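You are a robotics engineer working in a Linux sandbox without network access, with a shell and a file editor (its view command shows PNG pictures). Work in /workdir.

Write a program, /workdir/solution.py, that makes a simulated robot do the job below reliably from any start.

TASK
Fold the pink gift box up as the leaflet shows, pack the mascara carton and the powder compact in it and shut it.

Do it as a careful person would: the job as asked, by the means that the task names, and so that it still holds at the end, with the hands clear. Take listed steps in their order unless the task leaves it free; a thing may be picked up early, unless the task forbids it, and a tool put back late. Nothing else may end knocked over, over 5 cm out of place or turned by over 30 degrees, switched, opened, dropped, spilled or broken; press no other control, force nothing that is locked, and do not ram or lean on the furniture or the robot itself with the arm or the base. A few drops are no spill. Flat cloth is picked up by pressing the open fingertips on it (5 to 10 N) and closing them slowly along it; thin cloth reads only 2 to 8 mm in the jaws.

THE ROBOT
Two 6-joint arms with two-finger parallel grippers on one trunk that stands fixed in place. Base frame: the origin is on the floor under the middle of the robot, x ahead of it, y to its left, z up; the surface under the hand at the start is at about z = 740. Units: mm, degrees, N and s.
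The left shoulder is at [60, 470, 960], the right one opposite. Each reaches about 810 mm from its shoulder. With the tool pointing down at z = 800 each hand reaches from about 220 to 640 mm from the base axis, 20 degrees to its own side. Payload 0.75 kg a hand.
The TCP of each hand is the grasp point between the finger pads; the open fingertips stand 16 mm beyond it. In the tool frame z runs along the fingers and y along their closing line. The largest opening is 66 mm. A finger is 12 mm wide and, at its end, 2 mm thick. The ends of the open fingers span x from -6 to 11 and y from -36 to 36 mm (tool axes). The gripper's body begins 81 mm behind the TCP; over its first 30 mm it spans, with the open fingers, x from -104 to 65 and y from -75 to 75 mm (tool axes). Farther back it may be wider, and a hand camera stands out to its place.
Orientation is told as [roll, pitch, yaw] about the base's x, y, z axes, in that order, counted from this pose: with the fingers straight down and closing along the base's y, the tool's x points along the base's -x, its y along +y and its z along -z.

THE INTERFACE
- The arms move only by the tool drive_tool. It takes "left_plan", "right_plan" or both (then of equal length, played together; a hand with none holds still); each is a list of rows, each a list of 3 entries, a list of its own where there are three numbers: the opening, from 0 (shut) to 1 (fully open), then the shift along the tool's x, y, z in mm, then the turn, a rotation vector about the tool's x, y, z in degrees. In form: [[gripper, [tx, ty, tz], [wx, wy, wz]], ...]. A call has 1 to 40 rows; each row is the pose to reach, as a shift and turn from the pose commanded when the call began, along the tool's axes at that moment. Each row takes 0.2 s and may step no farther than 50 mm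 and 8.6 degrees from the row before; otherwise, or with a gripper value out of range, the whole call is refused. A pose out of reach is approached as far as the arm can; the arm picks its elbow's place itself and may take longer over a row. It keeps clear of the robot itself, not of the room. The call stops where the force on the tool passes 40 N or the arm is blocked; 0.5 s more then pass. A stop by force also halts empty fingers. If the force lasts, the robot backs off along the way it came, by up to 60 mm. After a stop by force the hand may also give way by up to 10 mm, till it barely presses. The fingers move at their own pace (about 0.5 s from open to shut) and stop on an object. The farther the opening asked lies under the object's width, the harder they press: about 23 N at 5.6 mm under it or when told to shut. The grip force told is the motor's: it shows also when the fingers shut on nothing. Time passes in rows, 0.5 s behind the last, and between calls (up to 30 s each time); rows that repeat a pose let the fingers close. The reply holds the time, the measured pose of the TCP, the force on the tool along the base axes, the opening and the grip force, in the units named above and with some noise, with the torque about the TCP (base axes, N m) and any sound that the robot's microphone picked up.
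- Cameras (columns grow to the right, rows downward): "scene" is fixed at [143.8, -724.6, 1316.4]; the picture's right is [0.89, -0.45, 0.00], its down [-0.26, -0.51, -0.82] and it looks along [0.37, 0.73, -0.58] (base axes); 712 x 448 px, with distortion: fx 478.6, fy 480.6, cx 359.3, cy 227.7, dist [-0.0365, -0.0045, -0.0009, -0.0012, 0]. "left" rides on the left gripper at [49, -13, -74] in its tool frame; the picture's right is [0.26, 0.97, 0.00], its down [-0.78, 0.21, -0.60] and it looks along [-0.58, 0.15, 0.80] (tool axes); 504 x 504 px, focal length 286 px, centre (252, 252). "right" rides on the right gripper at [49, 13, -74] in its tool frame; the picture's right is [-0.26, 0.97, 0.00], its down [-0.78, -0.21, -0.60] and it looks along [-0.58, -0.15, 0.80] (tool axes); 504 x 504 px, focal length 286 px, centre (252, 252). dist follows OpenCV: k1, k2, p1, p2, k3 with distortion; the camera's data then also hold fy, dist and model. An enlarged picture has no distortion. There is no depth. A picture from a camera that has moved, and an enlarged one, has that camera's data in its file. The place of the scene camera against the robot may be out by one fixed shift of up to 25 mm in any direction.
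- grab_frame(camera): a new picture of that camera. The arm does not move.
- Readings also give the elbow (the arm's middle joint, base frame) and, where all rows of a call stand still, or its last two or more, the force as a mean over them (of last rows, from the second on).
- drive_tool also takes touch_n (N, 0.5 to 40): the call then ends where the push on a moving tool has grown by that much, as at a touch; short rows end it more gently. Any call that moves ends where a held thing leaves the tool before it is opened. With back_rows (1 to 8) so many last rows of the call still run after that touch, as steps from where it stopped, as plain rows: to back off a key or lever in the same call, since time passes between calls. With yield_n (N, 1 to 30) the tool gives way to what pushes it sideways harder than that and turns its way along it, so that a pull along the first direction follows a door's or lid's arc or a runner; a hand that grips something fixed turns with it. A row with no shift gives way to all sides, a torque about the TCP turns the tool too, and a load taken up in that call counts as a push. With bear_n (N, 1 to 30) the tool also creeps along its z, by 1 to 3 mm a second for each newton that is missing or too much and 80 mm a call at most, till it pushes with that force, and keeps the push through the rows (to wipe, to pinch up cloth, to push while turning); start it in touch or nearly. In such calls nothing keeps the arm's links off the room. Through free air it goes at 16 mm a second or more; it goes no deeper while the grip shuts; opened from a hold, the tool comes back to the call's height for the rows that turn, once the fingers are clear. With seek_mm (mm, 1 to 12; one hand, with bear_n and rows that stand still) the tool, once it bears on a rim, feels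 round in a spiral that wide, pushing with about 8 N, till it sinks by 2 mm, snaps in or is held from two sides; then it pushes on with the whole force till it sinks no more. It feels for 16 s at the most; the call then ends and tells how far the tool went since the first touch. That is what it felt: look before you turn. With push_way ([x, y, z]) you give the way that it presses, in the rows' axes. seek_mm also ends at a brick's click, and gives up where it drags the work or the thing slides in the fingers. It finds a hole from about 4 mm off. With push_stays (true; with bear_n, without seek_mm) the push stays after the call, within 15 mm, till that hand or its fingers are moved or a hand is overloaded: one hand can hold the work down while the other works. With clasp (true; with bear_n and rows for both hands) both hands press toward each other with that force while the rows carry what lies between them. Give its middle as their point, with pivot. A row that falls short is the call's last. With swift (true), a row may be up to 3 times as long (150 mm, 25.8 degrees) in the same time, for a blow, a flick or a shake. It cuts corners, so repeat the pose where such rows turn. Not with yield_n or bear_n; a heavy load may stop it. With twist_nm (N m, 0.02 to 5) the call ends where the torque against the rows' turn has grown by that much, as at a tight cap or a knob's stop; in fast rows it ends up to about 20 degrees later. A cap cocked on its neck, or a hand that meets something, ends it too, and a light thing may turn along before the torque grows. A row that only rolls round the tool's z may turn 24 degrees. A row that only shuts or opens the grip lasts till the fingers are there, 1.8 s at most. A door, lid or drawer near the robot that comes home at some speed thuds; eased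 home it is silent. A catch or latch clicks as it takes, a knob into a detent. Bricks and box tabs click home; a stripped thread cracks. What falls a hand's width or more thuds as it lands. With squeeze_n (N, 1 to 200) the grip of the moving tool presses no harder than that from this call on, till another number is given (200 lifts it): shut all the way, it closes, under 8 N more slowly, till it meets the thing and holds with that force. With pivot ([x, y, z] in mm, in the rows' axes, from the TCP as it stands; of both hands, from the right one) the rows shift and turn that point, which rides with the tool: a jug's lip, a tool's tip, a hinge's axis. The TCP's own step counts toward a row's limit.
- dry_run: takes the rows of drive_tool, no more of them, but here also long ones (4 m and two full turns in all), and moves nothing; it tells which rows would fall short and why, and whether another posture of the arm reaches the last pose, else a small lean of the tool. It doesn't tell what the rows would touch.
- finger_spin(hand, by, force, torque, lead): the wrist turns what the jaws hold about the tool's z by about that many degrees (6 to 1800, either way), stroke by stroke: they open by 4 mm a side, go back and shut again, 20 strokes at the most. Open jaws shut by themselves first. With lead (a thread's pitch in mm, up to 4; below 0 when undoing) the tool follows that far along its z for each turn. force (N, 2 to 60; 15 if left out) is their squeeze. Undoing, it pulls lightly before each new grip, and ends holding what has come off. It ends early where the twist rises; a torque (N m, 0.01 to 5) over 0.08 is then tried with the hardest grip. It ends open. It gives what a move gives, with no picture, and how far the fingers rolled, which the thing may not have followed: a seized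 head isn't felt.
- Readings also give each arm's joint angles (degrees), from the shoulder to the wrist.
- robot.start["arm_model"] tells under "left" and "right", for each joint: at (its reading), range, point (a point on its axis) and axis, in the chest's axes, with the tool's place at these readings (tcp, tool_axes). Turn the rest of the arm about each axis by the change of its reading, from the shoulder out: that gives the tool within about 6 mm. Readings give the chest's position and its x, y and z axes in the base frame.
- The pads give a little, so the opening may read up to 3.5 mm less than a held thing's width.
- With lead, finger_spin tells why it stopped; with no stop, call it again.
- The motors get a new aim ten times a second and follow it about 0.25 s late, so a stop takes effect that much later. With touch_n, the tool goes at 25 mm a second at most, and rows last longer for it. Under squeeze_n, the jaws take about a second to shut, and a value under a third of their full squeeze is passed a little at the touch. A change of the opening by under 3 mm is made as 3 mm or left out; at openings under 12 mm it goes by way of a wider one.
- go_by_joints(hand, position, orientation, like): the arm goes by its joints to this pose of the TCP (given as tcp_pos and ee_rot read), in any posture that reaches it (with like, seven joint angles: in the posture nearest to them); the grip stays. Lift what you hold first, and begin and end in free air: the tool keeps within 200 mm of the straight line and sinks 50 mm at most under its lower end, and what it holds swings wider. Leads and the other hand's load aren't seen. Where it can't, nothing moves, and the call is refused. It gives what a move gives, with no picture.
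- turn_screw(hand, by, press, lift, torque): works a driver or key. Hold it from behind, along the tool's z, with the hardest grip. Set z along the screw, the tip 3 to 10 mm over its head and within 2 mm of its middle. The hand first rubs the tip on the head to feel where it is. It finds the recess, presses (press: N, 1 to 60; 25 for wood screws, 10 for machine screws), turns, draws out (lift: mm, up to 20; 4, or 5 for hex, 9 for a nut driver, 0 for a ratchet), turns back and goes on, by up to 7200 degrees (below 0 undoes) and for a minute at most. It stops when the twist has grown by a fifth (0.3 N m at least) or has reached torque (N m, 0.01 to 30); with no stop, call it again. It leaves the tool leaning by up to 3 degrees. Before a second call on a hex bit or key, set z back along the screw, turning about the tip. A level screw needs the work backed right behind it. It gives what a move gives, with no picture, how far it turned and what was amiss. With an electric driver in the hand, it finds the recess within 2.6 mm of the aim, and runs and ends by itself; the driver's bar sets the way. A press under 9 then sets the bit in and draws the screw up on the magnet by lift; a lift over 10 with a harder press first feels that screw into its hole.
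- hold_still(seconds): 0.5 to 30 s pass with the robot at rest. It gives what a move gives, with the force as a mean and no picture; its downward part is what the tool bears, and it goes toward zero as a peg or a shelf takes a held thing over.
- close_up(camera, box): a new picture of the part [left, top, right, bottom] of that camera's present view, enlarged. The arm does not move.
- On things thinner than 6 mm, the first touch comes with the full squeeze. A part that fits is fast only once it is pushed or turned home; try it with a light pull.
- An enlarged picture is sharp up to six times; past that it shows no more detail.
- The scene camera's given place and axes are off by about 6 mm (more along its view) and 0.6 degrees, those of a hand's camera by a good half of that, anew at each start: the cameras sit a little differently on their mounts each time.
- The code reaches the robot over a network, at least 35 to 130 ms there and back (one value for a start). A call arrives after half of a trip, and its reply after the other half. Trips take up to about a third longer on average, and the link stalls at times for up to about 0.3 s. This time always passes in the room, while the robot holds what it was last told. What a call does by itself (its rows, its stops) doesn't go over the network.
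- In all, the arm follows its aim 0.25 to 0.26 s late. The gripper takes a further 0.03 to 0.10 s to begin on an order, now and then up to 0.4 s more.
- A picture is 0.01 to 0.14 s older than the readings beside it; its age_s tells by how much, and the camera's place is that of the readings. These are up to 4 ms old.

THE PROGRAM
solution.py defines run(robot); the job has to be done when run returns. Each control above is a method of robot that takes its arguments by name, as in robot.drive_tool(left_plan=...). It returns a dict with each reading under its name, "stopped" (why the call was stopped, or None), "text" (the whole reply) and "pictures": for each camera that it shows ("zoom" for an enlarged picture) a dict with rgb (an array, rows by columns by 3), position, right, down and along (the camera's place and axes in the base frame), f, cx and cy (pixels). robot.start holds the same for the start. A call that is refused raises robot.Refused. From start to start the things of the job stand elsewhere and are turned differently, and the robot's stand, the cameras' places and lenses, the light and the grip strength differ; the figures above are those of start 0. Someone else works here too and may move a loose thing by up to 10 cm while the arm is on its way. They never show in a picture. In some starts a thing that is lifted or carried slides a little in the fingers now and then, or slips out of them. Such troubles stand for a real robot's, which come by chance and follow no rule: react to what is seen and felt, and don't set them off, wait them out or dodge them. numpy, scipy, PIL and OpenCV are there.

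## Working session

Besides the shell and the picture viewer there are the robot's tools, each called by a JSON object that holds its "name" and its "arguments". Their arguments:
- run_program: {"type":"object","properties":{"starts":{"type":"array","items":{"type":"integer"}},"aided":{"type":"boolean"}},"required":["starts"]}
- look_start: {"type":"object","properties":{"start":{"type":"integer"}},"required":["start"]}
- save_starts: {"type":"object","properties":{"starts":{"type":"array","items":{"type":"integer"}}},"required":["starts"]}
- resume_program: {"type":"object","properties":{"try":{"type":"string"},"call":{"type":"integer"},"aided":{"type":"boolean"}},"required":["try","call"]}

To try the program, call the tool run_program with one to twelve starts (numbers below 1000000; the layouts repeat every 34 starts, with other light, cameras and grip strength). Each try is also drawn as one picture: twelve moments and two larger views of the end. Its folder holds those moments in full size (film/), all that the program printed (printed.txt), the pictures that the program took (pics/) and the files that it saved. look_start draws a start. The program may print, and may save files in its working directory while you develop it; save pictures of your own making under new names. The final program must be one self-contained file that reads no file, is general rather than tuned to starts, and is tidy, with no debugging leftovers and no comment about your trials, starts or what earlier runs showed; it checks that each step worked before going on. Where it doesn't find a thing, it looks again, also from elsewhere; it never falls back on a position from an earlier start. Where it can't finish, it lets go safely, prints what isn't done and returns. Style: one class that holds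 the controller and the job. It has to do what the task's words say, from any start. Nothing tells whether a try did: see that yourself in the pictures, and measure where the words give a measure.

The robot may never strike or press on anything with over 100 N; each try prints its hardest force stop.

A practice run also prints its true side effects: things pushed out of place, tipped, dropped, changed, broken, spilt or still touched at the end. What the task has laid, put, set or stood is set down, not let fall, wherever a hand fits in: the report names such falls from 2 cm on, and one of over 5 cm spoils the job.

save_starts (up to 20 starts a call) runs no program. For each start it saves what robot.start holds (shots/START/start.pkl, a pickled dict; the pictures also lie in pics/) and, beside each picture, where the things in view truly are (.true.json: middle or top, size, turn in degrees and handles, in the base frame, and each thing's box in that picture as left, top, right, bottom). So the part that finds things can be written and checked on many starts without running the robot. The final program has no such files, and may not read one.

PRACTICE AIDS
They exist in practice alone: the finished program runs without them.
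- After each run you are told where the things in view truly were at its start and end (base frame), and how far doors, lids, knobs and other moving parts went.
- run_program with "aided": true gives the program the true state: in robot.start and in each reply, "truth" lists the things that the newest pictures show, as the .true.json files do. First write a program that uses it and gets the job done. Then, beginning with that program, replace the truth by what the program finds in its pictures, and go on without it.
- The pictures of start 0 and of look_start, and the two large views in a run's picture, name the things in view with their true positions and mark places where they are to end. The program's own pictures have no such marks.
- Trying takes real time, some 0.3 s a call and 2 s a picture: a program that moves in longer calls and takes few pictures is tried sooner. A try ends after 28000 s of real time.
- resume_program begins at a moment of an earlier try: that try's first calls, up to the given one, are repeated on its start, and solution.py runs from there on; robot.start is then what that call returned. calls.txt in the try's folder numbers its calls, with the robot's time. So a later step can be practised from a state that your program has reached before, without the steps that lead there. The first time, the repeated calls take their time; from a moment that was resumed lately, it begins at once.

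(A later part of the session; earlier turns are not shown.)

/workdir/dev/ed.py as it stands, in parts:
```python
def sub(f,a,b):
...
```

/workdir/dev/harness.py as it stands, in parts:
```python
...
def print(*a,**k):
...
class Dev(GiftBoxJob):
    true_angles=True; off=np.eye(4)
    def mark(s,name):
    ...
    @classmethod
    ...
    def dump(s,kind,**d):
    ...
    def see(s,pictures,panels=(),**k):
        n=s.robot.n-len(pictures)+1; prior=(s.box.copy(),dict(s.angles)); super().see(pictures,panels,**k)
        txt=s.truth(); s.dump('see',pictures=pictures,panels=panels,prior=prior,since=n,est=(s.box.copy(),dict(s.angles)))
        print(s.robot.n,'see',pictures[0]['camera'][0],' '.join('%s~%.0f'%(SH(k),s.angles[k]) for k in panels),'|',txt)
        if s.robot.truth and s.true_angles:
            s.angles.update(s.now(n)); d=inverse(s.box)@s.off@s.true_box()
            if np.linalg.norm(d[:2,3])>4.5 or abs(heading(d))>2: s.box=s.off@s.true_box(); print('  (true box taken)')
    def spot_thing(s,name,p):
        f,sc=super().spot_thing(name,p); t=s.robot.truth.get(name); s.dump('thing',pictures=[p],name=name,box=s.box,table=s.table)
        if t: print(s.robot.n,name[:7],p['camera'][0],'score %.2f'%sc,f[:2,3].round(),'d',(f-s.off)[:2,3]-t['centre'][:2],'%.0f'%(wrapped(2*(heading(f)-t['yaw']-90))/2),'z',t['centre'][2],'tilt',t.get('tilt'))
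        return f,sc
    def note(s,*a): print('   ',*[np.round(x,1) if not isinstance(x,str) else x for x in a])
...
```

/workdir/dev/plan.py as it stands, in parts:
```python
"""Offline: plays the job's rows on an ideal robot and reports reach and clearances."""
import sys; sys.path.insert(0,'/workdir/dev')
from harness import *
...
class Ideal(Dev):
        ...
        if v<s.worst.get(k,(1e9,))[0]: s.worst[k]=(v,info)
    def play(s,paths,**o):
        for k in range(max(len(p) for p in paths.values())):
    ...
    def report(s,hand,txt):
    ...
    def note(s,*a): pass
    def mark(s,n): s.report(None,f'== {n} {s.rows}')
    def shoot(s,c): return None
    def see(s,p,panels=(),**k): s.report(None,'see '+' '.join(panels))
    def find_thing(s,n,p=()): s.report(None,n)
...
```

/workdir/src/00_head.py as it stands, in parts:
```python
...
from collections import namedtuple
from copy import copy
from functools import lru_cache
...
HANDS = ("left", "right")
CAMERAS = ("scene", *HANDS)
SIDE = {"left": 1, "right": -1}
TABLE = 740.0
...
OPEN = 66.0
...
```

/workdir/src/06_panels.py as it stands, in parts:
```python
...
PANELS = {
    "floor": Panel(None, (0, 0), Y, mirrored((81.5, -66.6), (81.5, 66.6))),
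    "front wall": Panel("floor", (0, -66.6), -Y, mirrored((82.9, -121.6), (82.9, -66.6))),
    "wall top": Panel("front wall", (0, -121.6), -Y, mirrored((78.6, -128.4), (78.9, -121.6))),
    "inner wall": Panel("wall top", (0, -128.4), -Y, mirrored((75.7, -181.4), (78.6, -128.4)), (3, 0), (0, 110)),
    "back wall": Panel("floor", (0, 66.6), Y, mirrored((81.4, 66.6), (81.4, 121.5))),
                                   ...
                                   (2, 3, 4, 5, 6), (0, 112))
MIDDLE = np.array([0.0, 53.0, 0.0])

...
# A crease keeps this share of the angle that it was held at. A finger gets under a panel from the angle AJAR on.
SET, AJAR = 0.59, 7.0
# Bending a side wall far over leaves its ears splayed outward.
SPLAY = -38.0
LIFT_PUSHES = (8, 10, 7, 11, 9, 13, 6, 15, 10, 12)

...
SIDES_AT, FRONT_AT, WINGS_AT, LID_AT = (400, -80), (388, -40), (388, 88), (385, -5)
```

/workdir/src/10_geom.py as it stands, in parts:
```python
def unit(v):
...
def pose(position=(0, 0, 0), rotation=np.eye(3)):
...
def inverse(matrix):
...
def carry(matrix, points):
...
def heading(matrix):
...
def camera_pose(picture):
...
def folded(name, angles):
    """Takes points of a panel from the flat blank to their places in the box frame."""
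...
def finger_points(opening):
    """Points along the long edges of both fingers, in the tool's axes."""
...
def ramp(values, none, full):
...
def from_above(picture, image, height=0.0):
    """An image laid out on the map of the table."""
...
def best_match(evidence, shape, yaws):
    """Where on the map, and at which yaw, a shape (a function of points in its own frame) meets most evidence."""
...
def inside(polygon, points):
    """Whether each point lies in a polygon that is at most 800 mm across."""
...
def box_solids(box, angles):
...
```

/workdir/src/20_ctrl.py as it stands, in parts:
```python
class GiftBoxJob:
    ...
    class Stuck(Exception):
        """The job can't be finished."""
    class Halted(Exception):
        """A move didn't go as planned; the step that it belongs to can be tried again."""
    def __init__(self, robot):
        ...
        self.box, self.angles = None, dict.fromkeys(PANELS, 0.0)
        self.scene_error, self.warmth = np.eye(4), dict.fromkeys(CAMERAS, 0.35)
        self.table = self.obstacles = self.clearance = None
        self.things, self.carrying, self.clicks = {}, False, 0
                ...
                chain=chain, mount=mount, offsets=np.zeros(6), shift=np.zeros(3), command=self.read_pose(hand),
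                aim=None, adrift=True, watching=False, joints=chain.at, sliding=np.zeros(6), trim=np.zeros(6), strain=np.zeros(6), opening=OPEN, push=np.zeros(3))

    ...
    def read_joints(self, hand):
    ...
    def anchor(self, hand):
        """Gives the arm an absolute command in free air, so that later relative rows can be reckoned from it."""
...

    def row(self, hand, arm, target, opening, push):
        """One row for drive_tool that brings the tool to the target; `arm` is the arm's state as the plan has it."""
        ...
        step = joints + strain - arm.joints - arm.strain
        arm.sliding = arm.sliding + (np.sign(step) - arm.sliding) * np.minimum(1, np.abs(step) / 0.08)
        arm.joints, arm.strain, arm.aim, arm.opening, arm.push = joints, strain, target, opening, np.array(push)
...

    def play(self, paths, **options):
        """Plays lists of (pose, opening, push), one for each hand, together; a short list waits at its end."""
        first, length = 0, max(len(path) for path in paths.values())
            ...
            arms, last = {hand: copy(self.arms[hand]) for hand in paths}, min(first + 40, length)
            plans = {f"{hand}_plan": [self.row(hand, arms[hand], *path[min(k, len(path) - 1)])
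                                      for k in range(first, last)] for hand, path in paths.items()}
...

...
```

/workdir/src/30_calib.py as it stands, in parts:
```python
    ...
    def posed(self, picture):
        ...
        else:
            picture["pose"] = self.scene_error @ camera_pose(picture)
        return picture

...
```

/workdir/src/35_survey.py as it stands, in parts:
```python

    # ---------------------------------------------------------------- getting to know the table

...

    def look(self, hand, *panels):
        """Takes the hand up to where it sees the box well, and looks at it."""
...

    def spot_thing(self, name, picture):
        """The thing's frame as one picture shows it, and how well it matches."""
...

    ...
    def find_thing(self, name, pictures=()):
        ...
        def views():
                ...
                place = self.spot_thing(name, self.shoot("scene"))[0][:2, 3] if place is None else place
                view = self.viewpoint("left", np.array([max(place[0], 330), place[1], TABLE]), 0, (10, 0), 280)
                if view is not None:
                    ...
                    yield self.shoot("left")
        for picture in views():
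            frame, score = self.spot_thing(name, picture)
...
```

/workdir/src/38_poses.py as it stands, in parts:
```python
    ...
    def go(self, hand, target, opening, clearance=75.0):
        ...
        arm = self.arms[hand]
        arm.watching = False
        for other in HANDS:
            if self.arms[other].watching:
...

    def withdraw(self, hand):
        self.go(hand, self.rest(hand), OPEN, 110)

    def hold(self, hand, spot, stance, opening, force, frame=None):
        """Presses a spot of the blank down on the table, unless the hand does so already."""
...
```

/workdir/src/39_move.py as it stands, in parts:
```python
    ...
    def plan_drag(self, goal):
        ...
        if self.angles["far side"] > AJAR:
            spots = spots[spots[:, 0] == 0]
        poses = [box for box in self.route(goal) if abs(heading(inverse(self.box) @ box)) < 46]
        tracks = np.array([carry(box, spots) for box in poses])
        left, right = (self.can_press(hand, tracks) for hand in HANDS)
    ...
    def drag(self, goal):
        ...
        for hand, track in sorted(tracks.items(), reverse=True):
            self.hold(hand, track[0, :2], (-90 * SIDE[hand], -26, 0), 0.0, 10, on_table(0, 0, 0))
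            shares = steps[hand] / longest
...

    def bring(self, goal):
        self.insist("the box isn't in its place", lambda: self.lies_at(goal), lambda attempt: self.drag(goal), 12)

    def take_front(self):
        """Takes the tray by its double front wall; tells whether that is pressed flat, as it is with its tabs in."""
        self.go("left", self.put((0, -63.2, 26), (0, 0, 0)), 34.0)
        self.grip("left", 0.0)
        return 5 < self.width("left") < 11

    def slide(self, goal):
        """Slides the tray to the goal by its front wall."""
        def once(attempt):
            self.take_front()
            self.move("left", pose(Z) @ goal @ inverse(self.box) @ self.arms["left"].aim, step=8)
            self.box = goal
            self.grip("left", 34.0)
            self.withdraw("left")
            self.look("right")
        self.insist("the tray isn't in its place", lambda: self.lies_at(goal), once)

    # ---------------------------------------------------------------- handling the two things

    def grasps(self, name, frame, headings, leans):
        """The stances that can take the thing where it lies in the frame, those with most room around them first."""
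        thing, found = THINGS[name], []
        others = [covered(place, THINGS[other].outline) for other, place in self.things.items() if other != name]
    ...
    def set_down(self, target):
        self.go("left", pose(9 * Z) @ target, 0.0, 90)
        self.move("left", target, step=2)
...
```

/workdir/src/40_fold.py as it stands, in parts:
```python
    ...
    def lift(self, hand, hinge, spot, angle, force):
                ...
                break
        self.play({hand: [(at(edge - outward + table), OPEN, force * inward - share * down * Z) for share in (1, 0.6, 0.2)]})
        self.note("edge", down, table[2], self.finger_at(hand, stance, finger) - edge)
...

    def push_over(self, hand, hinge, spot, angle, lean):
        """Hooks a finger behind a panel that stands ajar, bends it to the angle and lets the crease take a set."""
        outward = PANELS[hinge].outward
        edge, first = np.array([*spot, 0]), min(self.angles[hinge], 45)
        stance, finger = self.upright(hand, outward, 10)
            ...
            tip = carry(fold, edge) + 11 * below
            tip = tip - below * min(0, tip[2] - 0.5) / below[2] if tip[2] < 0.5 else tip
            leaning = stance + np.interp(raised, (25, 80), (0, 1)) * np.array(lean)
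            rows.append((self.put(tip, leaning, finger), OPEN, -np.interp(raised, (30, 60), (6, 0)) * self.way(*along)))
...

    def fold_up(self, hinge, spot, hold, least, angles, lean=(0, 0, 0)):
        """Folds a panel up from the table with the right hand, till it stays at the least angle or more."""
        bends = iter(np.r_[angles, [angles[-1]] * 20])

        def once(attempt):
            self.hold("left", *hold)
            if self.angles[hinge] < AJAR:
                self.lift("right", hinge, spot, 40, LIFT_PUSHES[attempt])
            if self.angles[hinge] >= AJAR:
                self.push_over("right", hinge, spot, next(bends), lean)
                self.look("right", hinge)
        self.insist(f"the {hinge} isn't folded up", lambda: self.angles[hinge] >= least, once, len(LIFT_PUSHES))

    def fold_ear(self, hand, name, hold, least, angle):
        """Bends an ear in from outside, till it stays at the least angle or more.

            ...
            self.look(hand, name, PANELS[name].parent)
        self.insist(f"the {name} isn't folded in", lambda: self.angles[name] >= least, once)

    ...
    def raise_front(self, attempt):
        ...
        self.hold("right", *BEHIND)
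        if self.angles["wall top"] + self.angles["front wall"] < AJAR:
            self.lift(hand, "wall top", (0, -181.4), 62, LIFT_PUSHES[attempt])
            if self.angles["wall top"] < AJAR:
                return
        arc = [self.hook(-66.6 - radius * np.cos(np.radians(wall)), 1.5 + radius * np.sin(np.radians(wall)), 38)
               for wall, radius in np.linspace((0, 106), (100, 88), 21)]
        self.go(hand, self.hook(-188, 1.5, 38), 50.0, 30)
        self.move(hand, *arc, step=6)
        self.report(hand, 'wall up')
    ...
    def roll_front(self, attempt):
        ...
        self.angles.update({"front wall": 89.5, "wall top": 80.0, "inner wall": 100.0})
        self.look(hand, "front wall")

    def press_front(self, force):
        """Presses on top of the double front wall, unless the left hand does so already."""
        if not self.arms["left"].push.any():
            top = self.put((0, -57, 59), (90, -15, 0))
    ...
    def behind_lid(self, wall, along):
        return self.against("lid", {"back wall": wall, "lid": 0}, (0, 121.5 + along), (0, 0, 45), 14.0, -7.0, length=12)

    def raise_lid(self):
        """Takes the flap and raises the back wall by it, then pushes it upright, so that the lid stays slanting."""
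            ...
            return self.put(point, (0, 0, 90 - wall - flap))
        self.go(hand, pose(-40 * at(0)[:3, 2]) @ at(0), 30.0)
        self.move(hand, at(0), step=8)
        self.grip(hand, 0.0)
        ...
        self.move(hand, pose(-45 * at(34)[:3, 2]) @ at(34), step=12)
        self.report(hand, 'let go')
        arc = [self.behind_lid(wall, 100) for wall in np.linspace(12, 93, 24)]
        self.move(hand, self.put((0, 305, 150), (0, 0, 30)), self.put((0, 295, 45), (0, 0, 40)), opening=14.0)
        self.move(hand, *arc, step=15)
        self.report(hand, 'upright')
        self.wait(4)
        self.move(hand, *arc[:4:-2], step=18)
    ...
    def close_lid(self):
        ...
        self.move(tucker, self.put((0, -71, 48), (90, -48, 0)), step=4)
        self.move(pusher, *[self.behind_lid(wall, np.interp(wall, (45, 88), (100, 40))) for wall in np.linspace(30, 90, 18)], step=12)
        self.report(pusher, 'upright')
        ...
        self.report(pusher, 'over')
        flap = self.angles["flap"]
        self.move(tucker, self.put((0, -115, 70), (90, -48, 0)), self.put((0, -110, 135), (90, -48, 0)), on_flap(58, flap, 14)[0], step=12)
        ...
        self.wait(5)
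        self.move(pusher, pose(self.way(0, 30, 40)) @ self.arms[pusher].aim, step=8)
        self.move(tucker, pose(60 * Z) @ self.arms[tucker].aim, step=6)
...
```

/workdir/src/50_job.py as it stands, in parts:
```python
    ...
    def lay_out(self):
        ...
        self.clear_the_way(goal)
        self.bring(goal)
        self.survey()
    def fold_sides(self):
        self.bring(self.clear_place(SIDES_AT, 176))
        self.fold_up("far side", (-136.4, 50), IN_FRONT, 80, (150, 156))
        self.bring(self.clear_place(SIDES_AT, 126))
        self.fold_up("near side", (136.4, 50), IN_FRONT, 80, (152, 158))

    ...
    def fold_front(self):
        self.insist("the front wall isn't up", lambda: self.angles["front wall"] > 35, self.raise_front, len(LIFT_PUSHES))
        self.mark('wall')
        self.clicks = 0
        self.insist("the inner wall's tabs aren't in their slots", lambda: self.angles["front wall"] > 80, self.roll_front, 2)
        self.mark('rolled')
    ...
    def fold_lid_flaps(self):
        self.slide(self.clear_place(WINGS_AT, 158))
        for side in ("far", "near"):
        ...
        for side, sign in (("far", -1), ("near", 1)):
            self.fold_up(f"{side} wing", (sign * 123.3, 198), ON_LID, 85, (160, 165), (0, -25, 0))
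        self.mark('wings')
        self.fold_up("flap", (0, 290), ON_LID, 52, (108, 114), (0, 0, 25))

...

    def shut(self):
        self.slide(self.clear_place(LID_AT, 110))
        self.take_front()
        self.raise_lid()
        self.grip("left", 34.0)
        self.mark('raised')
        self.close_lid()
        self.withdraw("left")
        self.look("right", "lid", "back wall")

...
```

```bash
cd /workdir; cp -r src src_old049; cat > /tmp/e.py <<'E'
import sys; sys.path.insert(0,'/workdir/dev')
from ed import *
# controller
sub('src/20_ctrl.py','def row(self, hand, arm, target, opening, push):','def row(self, hand, arm, ease, target, opening, push):')
sub('src/20_ctrl.py','np.minimum(1, np.abs(step) / 0.08)','np.minimum(ease, np.abs(step) / 0.08)')
sub('src/20_ctrl.py','''    def play(self, paths, **options):
        """Plays lists of (pose, opening, push), one for each hand, together; a short list waits at its end."""''','''    def play(self, paths, ease=1.0, **options):
        """Plays lists of (pose, opening, push), one for each hand, together; a short list waits at its end.

        With an ease under 1 the joints' friction is made up for bit by bit, so that the tool starts without a jerk."""''')
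sub('src/20_ctrl.py','self.row(hand, arms[hand], *path','self.row(hand, arms[hand], ease, *path')
sub('src/20_ctrl.py','''        self.scene_error, self.warmth = np.eye(4), dict.fromkeys(CAMERAS, 0.35)
''','''        self.station, self.warmth = None, dict.fromkeys(CAMERAS, 0.35)
''')
sub('src/30_calib.py','self.scene_error @ camera_pose(picture)','camera_pose(picture)')
sub('src/06_panels.py','''SET, AJAR = 0.59, 7.0''','''SET, AJAR = 0.59, 18.0''')
sub('src/06_panels.py','LIFT_PUSHES = (8, 10, 7, 11, 9, 13, 6, 15, 10, 12)','LIFT_PUSHES = (9, 10, 8, 11, 9, 13, 7, 14, 10, 12)')
# looking
between('src/35_survey.py','    def look(','    def spot_thing(','''    def watch(self, hand, target, *view):
        """Takes the hand up to where its camera sees the target, and takes a picture."""
        place = self.viewpoint(hand, target, *view)
        self.go(hand, self.rest(hand) if place is None else place, OPEN)
        self.arms[hand].watching = True
        return self.shoot(hand)

    def look(self, hand, *panels):
        """Looks at the box and the named panels; if that doesn't explain the picture, at all panels and all around."""
        lid_up = self.angles["back wall"] > AJAR
        hand = "left" if lid_up else hand
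        along = 0 if lid_up else np.mean([PANELS[name].shape[:, 1].mean() for name in panels or ("floor",)])
        known = dict(self.angles)
        for _ in range(3):
            target = carry(self.box, (0, 0.7 * along - SIDE[hand] * 20, 0))
            picture = self.watch(hand, target, 80 * SIDE[hand], (25, 0), 360 if lid_up else 320)
            if self.see([picture], panels) < 0.07 or self.see([picture], list(PANELS)[1:]) < 0.07:
                return
            self.angles = dict(known)
            self.search_box()
        raise self.Stuck("the box can't be made out")

    def search_box(self):
        """Finds the box roughly, after it has been moved."""
        for hand in HANDS:
            self.withdraw(hand)
        middle = np.clip(carry(self.box, MIDDLE), (350, -250, TABLE), (480, 100, TABLE))
        pictures = [self.shoot("scene")] + [self.watch(hand, middle, 0, (15, 0), 400) for hand in HANDS]
        evidence = sum(from_above(picture, self.card_against_table(picture)) for picture in pictures)
        hulls = [cv2.convexHull(solid[:, :2].astype(np.float32))[:, 0] for solid in box_solids(np.eye(4), self.angles)]
        self.box, _ = best_match(np.clip(evidence, -1, 1), lambda points: np.any([inside(hull, points) for hull in hulls], 0),
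                                 heading(self.box) + np.arange(-60, 61, 5))
        self.see(pictures[1:])

    def confirm(self, hand):
        """Makes sure, from close above, that the box is still where it was seen."""
        box = self.box
        unexplained, change = self.see([self.shoot(hand)]), inverse(box) @ self.box
        self.box = box
        if unexplained > 0.15 or np.linalg.norm(change[:2, 3]) > 14 or abs(heading(change)) > 6:
            raise self.Halted("the box isn't where it was")

''')
between('src/35_survey.py','''                view = self.viewpoint("left", np.array''','        for picture in views()','''                yield self.watch("left", np.array([max(place[0], 330), place[1], TABLE]), 0, (10, 0), 280)
''')
between('src/38_poses.py','    def go(','    def withdraw(','''    def go(self, hand, target, opening, clearance=75.0, confirm=False):
        """Rises clear of the box, goes over the target and comes down to it."""
        arm = self.arms[hand]
        arm.watching = False
        for other in HANDS:
            if self.arms[other].watching:
                self.withdraw(other)

        def rise(place):
            lowest = carry(place, finger_points(max(opening, arm.opening)))[:, 2].min()
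            return max(0.0, TABLE + clearance - lowest) * Z
        if rise(arm.aim).any():
            self.move(hand, pose(rise(arm.aim)) @ arm.aim, step=15)
        if arm.adrift:
            self.anchor(hand)
        self.play({hand: self.swing(hand, pose(rise(target)) @ target, opening)})
        self.learn(hand)
        if confirm:
            self.confirm(hand)
        if rise(target).any():
            self.move(hand, target, step=15)

    def learn(self, hand):
        pass

''')
between('src/38_poses.py','    def hold(',None,'''    def press(self, hand, spot, stance, opening, force, frame=None):
        """Presses a spot of the blank down on the table, unless the hand does so already."""
        arm = self.arms[hand]
        target = self.put((*spot, BOARD + 5 * abs(np.sin(np.radians(stance[1])))), stance, frame=frame)
        if not arm.push.any() or np.linalg.norm((arm.aim - target)[:3, 3]) > 10:
            self.go(hand, pose(8 * Z) @ target, opening, confirm=True)
            pushes = [(target, opening, -share * force * Z) for share in (0.5, 1)]
            self.play({hand: self.path(hand, [target], 3) + pushes})

    def hold(self, hand, *how):
        """Holds the box down for the other hand's work, once it lies about where that work needs it."""
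        if not self.lies_at(self.station, 2.5):
            self.bring(self.station)
        self.press(hand, *how)

    def leave(self, hand):
        self.move(hand, pose(10 * Z) @ self.arms[hand].aim, step=4)

    def insist(self, what, done, action, tries=4, panels=()):
        """Repeats an action till it is seen to have worked; the panels are those that it moves."""
        for attempt in range(tries):
            if done():
                return
            try:
                action(attempt)
            except self.Halted as reason:
                print(f"{what}: {reason}")
                self.let_go()
                self.look("right", *panels)
        if not done():
            raise self.Stuck(what)

    def let_go(self):
        """Opens the hands, draws them out along their fingers and takes them back; one that holds the box down last."""
        lid_up = self.angles["back wall"] > AJAR
        for hand in sorted(HANDS, key=lambda hand: self.arms[hand].holding):
            arm = self.arms[hand]
            with suppress(self.Halted):
                self.grip(hand, max(arm.opening, min(OPEN, self.width(hand) + 12)), squeeze_n=200)
            self.carrying = False
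            for _ in range(8 if lid_up else 3):
                if arm.aim[2, 3] < TABLE + (210 if lid_up else 110):
                    with suppress(self.Halted):
                        self.move(hand, arm.aim @ pose(-20 * Z), step=8)
            with suppress(self.Halted):
                self.withdraw(hand)
''')
sub('src/38_poses.py','''        arm.watching = False
        for other''','''        arm.watching = arm.holding = False
        for other''')
sub('src/38_poses.py','''            self.play({hand: self.path(hand, [target], 3) + pushes})
''','''            self.play({hand: self.path(hand, [target], 3) + pushes})
            arm.holding = True
''')
sub('src/20_ctrl.py','watching=False,','watching=False, holding=False,')
sub('src/00_head.py','from copy','from contextlib import suppress\nfrom copy')
sub('src/39_move.py','self.hold(hand, track[0, :2]','self.press(hand, track[0, :2]')
sub('src/39_move.py','''            spots = spots[spots[:, 0] == 0]''','''            spots = spots[spots[:, 0] == 0]
        if self.angles["front wall"] + self.angles["wall top"] > AJAR:
            spots = spots[spots[:, 1] > -66]''')
between('src/39_move.py','    def bring(','    # -------','''    def take_front(self):
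        """Takes the tray by its double front wall."""
        self.go("left", self.put((0, -63.2, 26), (0, 0, 0)), 34.0, confirm=True)
        self.grip("left", 0.0, squeeze_n=200)
        if not 4 < self.width("left") < 13:
            raise self.Halted("the hand didn't get hold of the front wall")

    def slide(self, goal):
        """Slides the tray to the goal by its front wall."""
        self.withdraw("right")
        self.take_front()
        self.move("left", pose(Z) @ goal @ inverse(self.box) @ self.arms["left"].aim, step=8)
        self.box = goal
        self.grip("left", 34.0)
        self.withdraw("left")
        self.look("right")

    def bring(self, goal):
        self.station, move = goal, self.slide if self.angles["front wall"] > 80 else self.drag
        self.insist("the box isn't in its place", lambda: self.lies_at(goal), lambda attempt: move(goal), 14)

''')
sub('src/50_job.py','self.slide(','self.bring(')
# folding
between('src/40_fold.py','        self.play({hand: [(at(edge - outward + table)','    def push_over(','''        shift = table + np.clip((self.finger_at(hand, stance, finger) - edge) @ outward, -5, 1) * outward
        self.note("edge", down, table[2], self.finger_at(hand, stance, finger) - edge)
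        rows = [(at(edge + shift), OPEN, share * force * inward - down * Z) for share in (0.75, 1, 1)]
        for share in np.linspace(0, 1, 36):
            fold = folded(hinge, {**self.angles, hinge: angle * np.interp(share, (0.1, 0.35, 1), (0, 0.1, 1))})
            push = -force * self.way(*unit(outward + fold[:3, :3] @ outward)) - down * ramp(share, 0.25, 0) * Z
            rows.append((at(carry(fold, edge) + shift), OPEN, push))
        self.play({hand: rows}, ease=0.15)
        self.note("top", self.finger_at(hand, stance, finger) - carry(fold, edge) - shift)
        self.wait(3)
        self.move(hand, at(carry(fold, edge + 9 * outward)), at(edge + 10 * outward + 45 * Z), step=6)
        self.report(hand, 'lifted')
        self.angles[hinge] = 20.0

''')
sub('src/40_fold.py','''            tip = tip - below * min(0, tip[2] - 0.5) / below[2] if tip[2] < 0.5 else tip
''','''            tip = tip + max(0, 6.5 - tip[2]) * Z
''')
sub('src/40_fold.py','''        """Hooks a finger behind a panel that stands ajar, bends it to the angle and lets the crease take a set."""''','''        """Hooks a finger behind a panel that stands ajar, bends it to the angle and lets the crease take a set.

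        The finger passes over a panel that lies flat."""''')
between('src/40_fold.py','''        bends = iter(''','    def fold_ear(','''        def once(attempt):
            self.hold("left", *hold)
            again = self.angles[hinge] > least - 20
            if self.angles[hinge] < AJAR:
                self.lift("right", hinge, spot, 36, LIFT_PUSHES[attempt])
            self.push_over("right", hinge, spot, angle + 6 * again, lean)
            self.look("right", *panels)
        panels = [name for name, panel in PANELS.items() if hinge in (name, panel.parent)]
        self.insist(f"the {hinge} isn't folded up", lambda: self.angles[hinge] >= least, once, len(LIFT_PUSHES), panels)

''')
sub('src/40_fold.py','hold, least, angles, lean','hold, least, angle, lean')
sub('src/50_job.py','(150, 156)','150'); sub('src/50_job.py','(152, 158)','152'); sub('src/50_job.py','85, (160, 165)','90, 160'); sub('src/50_job.py','(108, 114)','108')
sub('src/40_fold.py','''lambda: self.angles[name] >= least, once)''','''lambda: self.angles[name] >= least, once, 4, [name])''')
between('src/40_fold.py','''        if self.angles["wall top"] + self.angles["front wall"] < AJAR''','        self.move(hand, *arc, step=6)','''        if self.angles["wall top"] + self.angles["front wall"] < AJAR:
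            self.lift(hand, "wall top", (0, -181.4), 55, LIFT_PUSHES[attempt])
        arc = [self.hook(-66.6 - radius * np.cos(np.radians(wall)), 1.5 + radius * np.sin(np.radians(wall)), 38)
               for wall, radius in np.linspace((3, 106), (100, 88), 21)]
        self.go(hand, self.hook(-188, 7, 38), 50.0, 30)
''')
sub('src/50_job.py','self.raise_front, len(LIFT_PUSHES))','self.raise_front, len(LIFT_PUSHES), FRONT)')
sub('src/50_job.py','self.roll_front, 2)','self.roll_front, 4, FRONT)')
sub('src/06_panels.py','MIDDLE =','FRONT = ("front wall", "wall top", "inner wall")\nMIDDLE =')
sub('src/40_fold.py','''        self.look(hand, "front wall")
''','''        self.look(hand, "front wall")
        if self.angles["front wall"] < 80:
            self.angles.update({"front wall": 50.0, "wall top": 42.0, "inner wall": 62.0})
            self.look(hand, *FRONT)
''')
# lid
sub('src/40_fold.py','''{"back wall": wall, "lid": 0}, (0, 121.5 + along)''','''{"back wall": wall}, (0, 121.5 + along)''')
sub('src/40_fold.py','''    def raise_lid(self):''','''    def raise_lid(self, attempt):''')
sub('src/40_fold.py','''        self.go(hand, pose(-40 * at(0)[:3, 2]) @ at(0), 30.0)
''','''        self.bring(self.station)
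        self.take_front()
        self.go(hand, pose(-40 * at(0)[:3, 2]) @ at(0), 30.0)
        self.angles.update({"back wall": 41.0, "lid": 0.0})
''')
sub('src/40_fold.py','''        self.report(hand, 'let go')

    def close_lid(self):''','''        self.report(hand, 'let go')
        self.move(hand, self.put((0, 300, 70), (0, 0, 45)))
        self.grip("left", 34.0)
        self.look("left", "back wall", "lid")

    def close_lid(self, attempt):''')
between('src/40_fold.py','''        self.move(pusher, *[self.behind_lid(wall''','''        flap = self.angles''','''        behind = [self.behind_lid(wall, np.interp(wall, (45, 88), (100, 40))) for wall in np.linspace(25, 90, 19)]
        self.go(pusher, self.put((0, 300, 70), (0, 0, 45)), 14.0, 30)
        self.move(pusher, *behind, step=12)
        self.report(pusher, 'upright')
        self.play({pusher: [on_lid(lid) for lid in np.linspace(min(self.angles["lid"] + 4, 50), 58, 15)]})
        self.report(pusher, 'over')
        if self.error(pusher)[2] > 7.5 + 2 * attempt:
            self.move(pusher, *behind[::-2], step=12)
            raise self.Halted("the wings don't go in")
''')
between('src/40_fold.py','''        self.move(pusher, pose(self.way(0, 30, 40))''',None,'''        self.move(pusher, pose(self.way(0, 30, 40)) @ self.arms[pusher].aim, self.put((0, 190, 220), (0, 0, 35)), step=15)
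        self.withdraw(pusher)
        self.move(tucker, pose(30 * Z) @ self.arms[tucker].aim, step=5)
        self.move(tucker, self.put((0, -150, 130), (90, -20, 0)), step=15)
        self.angles.update({"back wall": 88.0, "lid": 92.0, "flap": 86.0})
        self.wait(5)
        self.look("left", "lid", "back wall")
''')
between('src/50_job.py','    def shut(','    STEPS','''    def shut(self):
        self.bring(self.clear_place(LID_AT, 110))
        panels = ("back wall", "lid", "flap")
        self.insist("the lid isn't raised", lambda: self.angles["back wall"] > 28, self.raise_lid, 3, panels)
        self.mark('raised')
        self.insist("the lid isn't shut", lambda: self.angles["back wall"] + self.angles["lid"] > 174, self.close_lid, 4, panels)
        self.withdraw("left")

''')
sub('src/39_move.py','''        self.go("left", pose(9 * Z) @ target, 0.0, 90)''','''        self.go("left", pose(9 * Z) @ target, 0.0, 72 if self.angles["front wall"] > AJAR else 32)''')
sub('dev/harness.py','''super().see(pictures,panels,**k)
''','''q=super().see(pictures,panels,**k)
        if sys._getframe(1).f_code.co_name=='confirm':
            d=inverse(prior[0])@s.box; s.dump('conf',pictures=pictures,prior=prior,panels=())
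            if q>0.05 or np.linalg.norm(d[:2,3])>6 or abs(heading(d))>2.5: print(s.robot.n,'confirm %.2f'%q,d[:2,3],'%.1f'%heading(d))
            return q
''')
sub('dev/harness.py',"""for k in panels),'|',txt)""","""for k in panels),'q%.2f'%q if q>0.03 else '','|',txt)""")
sub('dev/harness.py',"""print('  (true box taken)')
""","""print('  (true box taken)')
        return q
    def learn(s,hand):
        a=s.arms[hand]; print(json.dumps([s.robot.n,hand,a.joints.tolist(),s.read_joints(hand).tolist(),a.sliding.tolist(),s.lead(a,a.joints).tolist()]),file=open('lag.txt','a')); super().learn(hand)
""")
sub('dev/harness.py','true_angles=True','true_angles=False')
sub('dev/plan.py',"""s.report(None,'see '+' '.join(panels))""","""s.report(None,'see '+' '.join(panels)); return 0
    def learn(s,h): pass""")
sub('dev/plan.py','def play(s,paths,**o)','def play(s,paths,*a,**o)')
E
python3 /tmp/e.py; cd dev;  python3 p5.py 038_start22 9 | cut -c1-170
```

```text
== mapped 0 
drag {'l': (-55, -95), 'r': (-55, 160)} 247,44,187 > 388,-80,180
see  obst=8r[ 419 -389  806]
== lay_out 130 
lifted obst=16r[ 579 -115  822]
over hands=28[-33. -39. 104.] obst=16r[ 584 -115  841]
see far side far front ear far back ear hands=27[-33. -39. 104.]
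drag {'r': (0, 30)} 388,-80,180 > 400,-80,180
lifted platform=38r[109  50   3][ 58.  31. 109.  -7.  38. 153.]
over hands=28[  7. -39. 104.] platform=35r[106  50  25][ 60.  27. 111. -14.  38. 161.]
see near side near front ear near back ear hands=28[  7. -39. 104.]
== fold_sides 651 
drag {'r': (0, 30)} 400,-80,180 > 388,-40,180
over platform=41r[89 65 16][ 53.  26. 121.  37.  13. 109.]
over platform=41l[ 89 -65  16][ 59.  34. 104.  17.  19. 136.]
== fold_ears 1283 
== wall 1482 
down hands=26[-33.  19. 104.]
slid hands=30[-33.  16. 104.]
== rolled 1669 
== fold_front 1759 
== refolded 1836 
lifted hands=1[-33. 171. 101.]
over range=8r2 hands=3[-33. 168. 107.]
see far wing hands=11[-33. 165. 113.]
lifted hands=1[ 63. 136.  93.] platform=39r[ 95 198   3][ 59.  33. 105.  -7.  40. 154.]
over hands=2[ 75. 136.  93.] platform=35r[ 94 198  24][ 61.  29. 107. -14.  40. 161.]
see near wing jstep=-0r hands=14[  7. 165. 113.]
== wings 2213 
lifted hands=17[-33. 165. 113.]
over hands=16[ -6. 171. 101.]
see flap hands=16[ -6. 171. 101.]
== fold_lid_flaps 2380 
near mascara carton 1 [0. 0.] 0.0 (0, 0, 0) (0, 0, 0)
near powder compact 1 [0. 0.] 0 (30, -12, 0) (270, -12, 0)
== pack_both 2537 
the lid isn't raised: the hand didn't get hold of the front wall
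the lid isn't raised: the hand didn't get hold of the front wall
the lid isn't raised: the hand didn't get hold of the front wall
Traceback (most recent call last):
  File "/workdir/dev/harness.py", line 88, in steps
    if first<=k<=last: getattr(s,st.__name__)(); s.mark(st.__name__)
                       ~~~~~~~~~~~~~~~~~~~~~~^^
  File "job", line 1567, in shut
  File "job", line 999, in insist
harness.GiftBoxJob.Stuck: the lid isn't raised

FAILED Stuck("the lid isn't raised")
13.20048451423645 {'mascara carton': array([388.,  57.]), 'powder compact': array([388., 106.])}
```

```bash
cd /workdir; ls; wc -l src/*.py dev/*.py; cat solution.py
```

```text
dev
geo.py
mont.py
ov.py
pics
rect.py
runs
shots
solution.py
src
src_old037
src_old049
start0
    38 src/00_head.py
    12 src/05_box.py
    55 src/06_panels.py
   271 src/10_geom.py
   176 src/20_ctrl.py
   158 src/30_calib.py
   201 src/35_survey.py
   103 src/38_poses.py
   211 src/39_move.py
   288 src/40_fold.py
    59 src/50_job.py
    12 dev/a1.py
    21 dev/a2.py
    16 dev/a3.py
    42 dev/a4.py
    31 dev/a5.py
    38 dev/a6.py
    33 dev/a7.py
    15 dev/a8.py
    21 dev/c1.py
    12 dev/c2.py
    20 dev/c3.py
    11 dev/c4.py
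    14 dev/c5.py
    25 dev/clear.py
     4 dev/ed.py
    90 dev/harness.py
    41 dev/kin.py
    28 dev/lifttest.py
    12 dev/p1.py
     7 dev/p2.py
     5 dev/p3.py
     5 dev/p4.py
     3 dev/p5.py
    60 dev/plan.py
    13 dev/s1.py
    12 dev/s2.py
    23 dev/t1.py
    16 dev/t2.py
    26 dev/t3.py
    27 dev/t4.py
    11 dev/t5.py
     7 dev/t6.py
     7 dev/tx.py
    14 dev/v1.py
     6 dev/v2.py
     8 dev/v3.py
    13 dev/v4.py
    22 dev/v5.py
    48 dev/vis0.py
  2391 total
import sys; sys.path.insert(0,'/workdir/dev')
from harness import *
def run(robot): Dev(Counted(robot)).steps(0,9)
```

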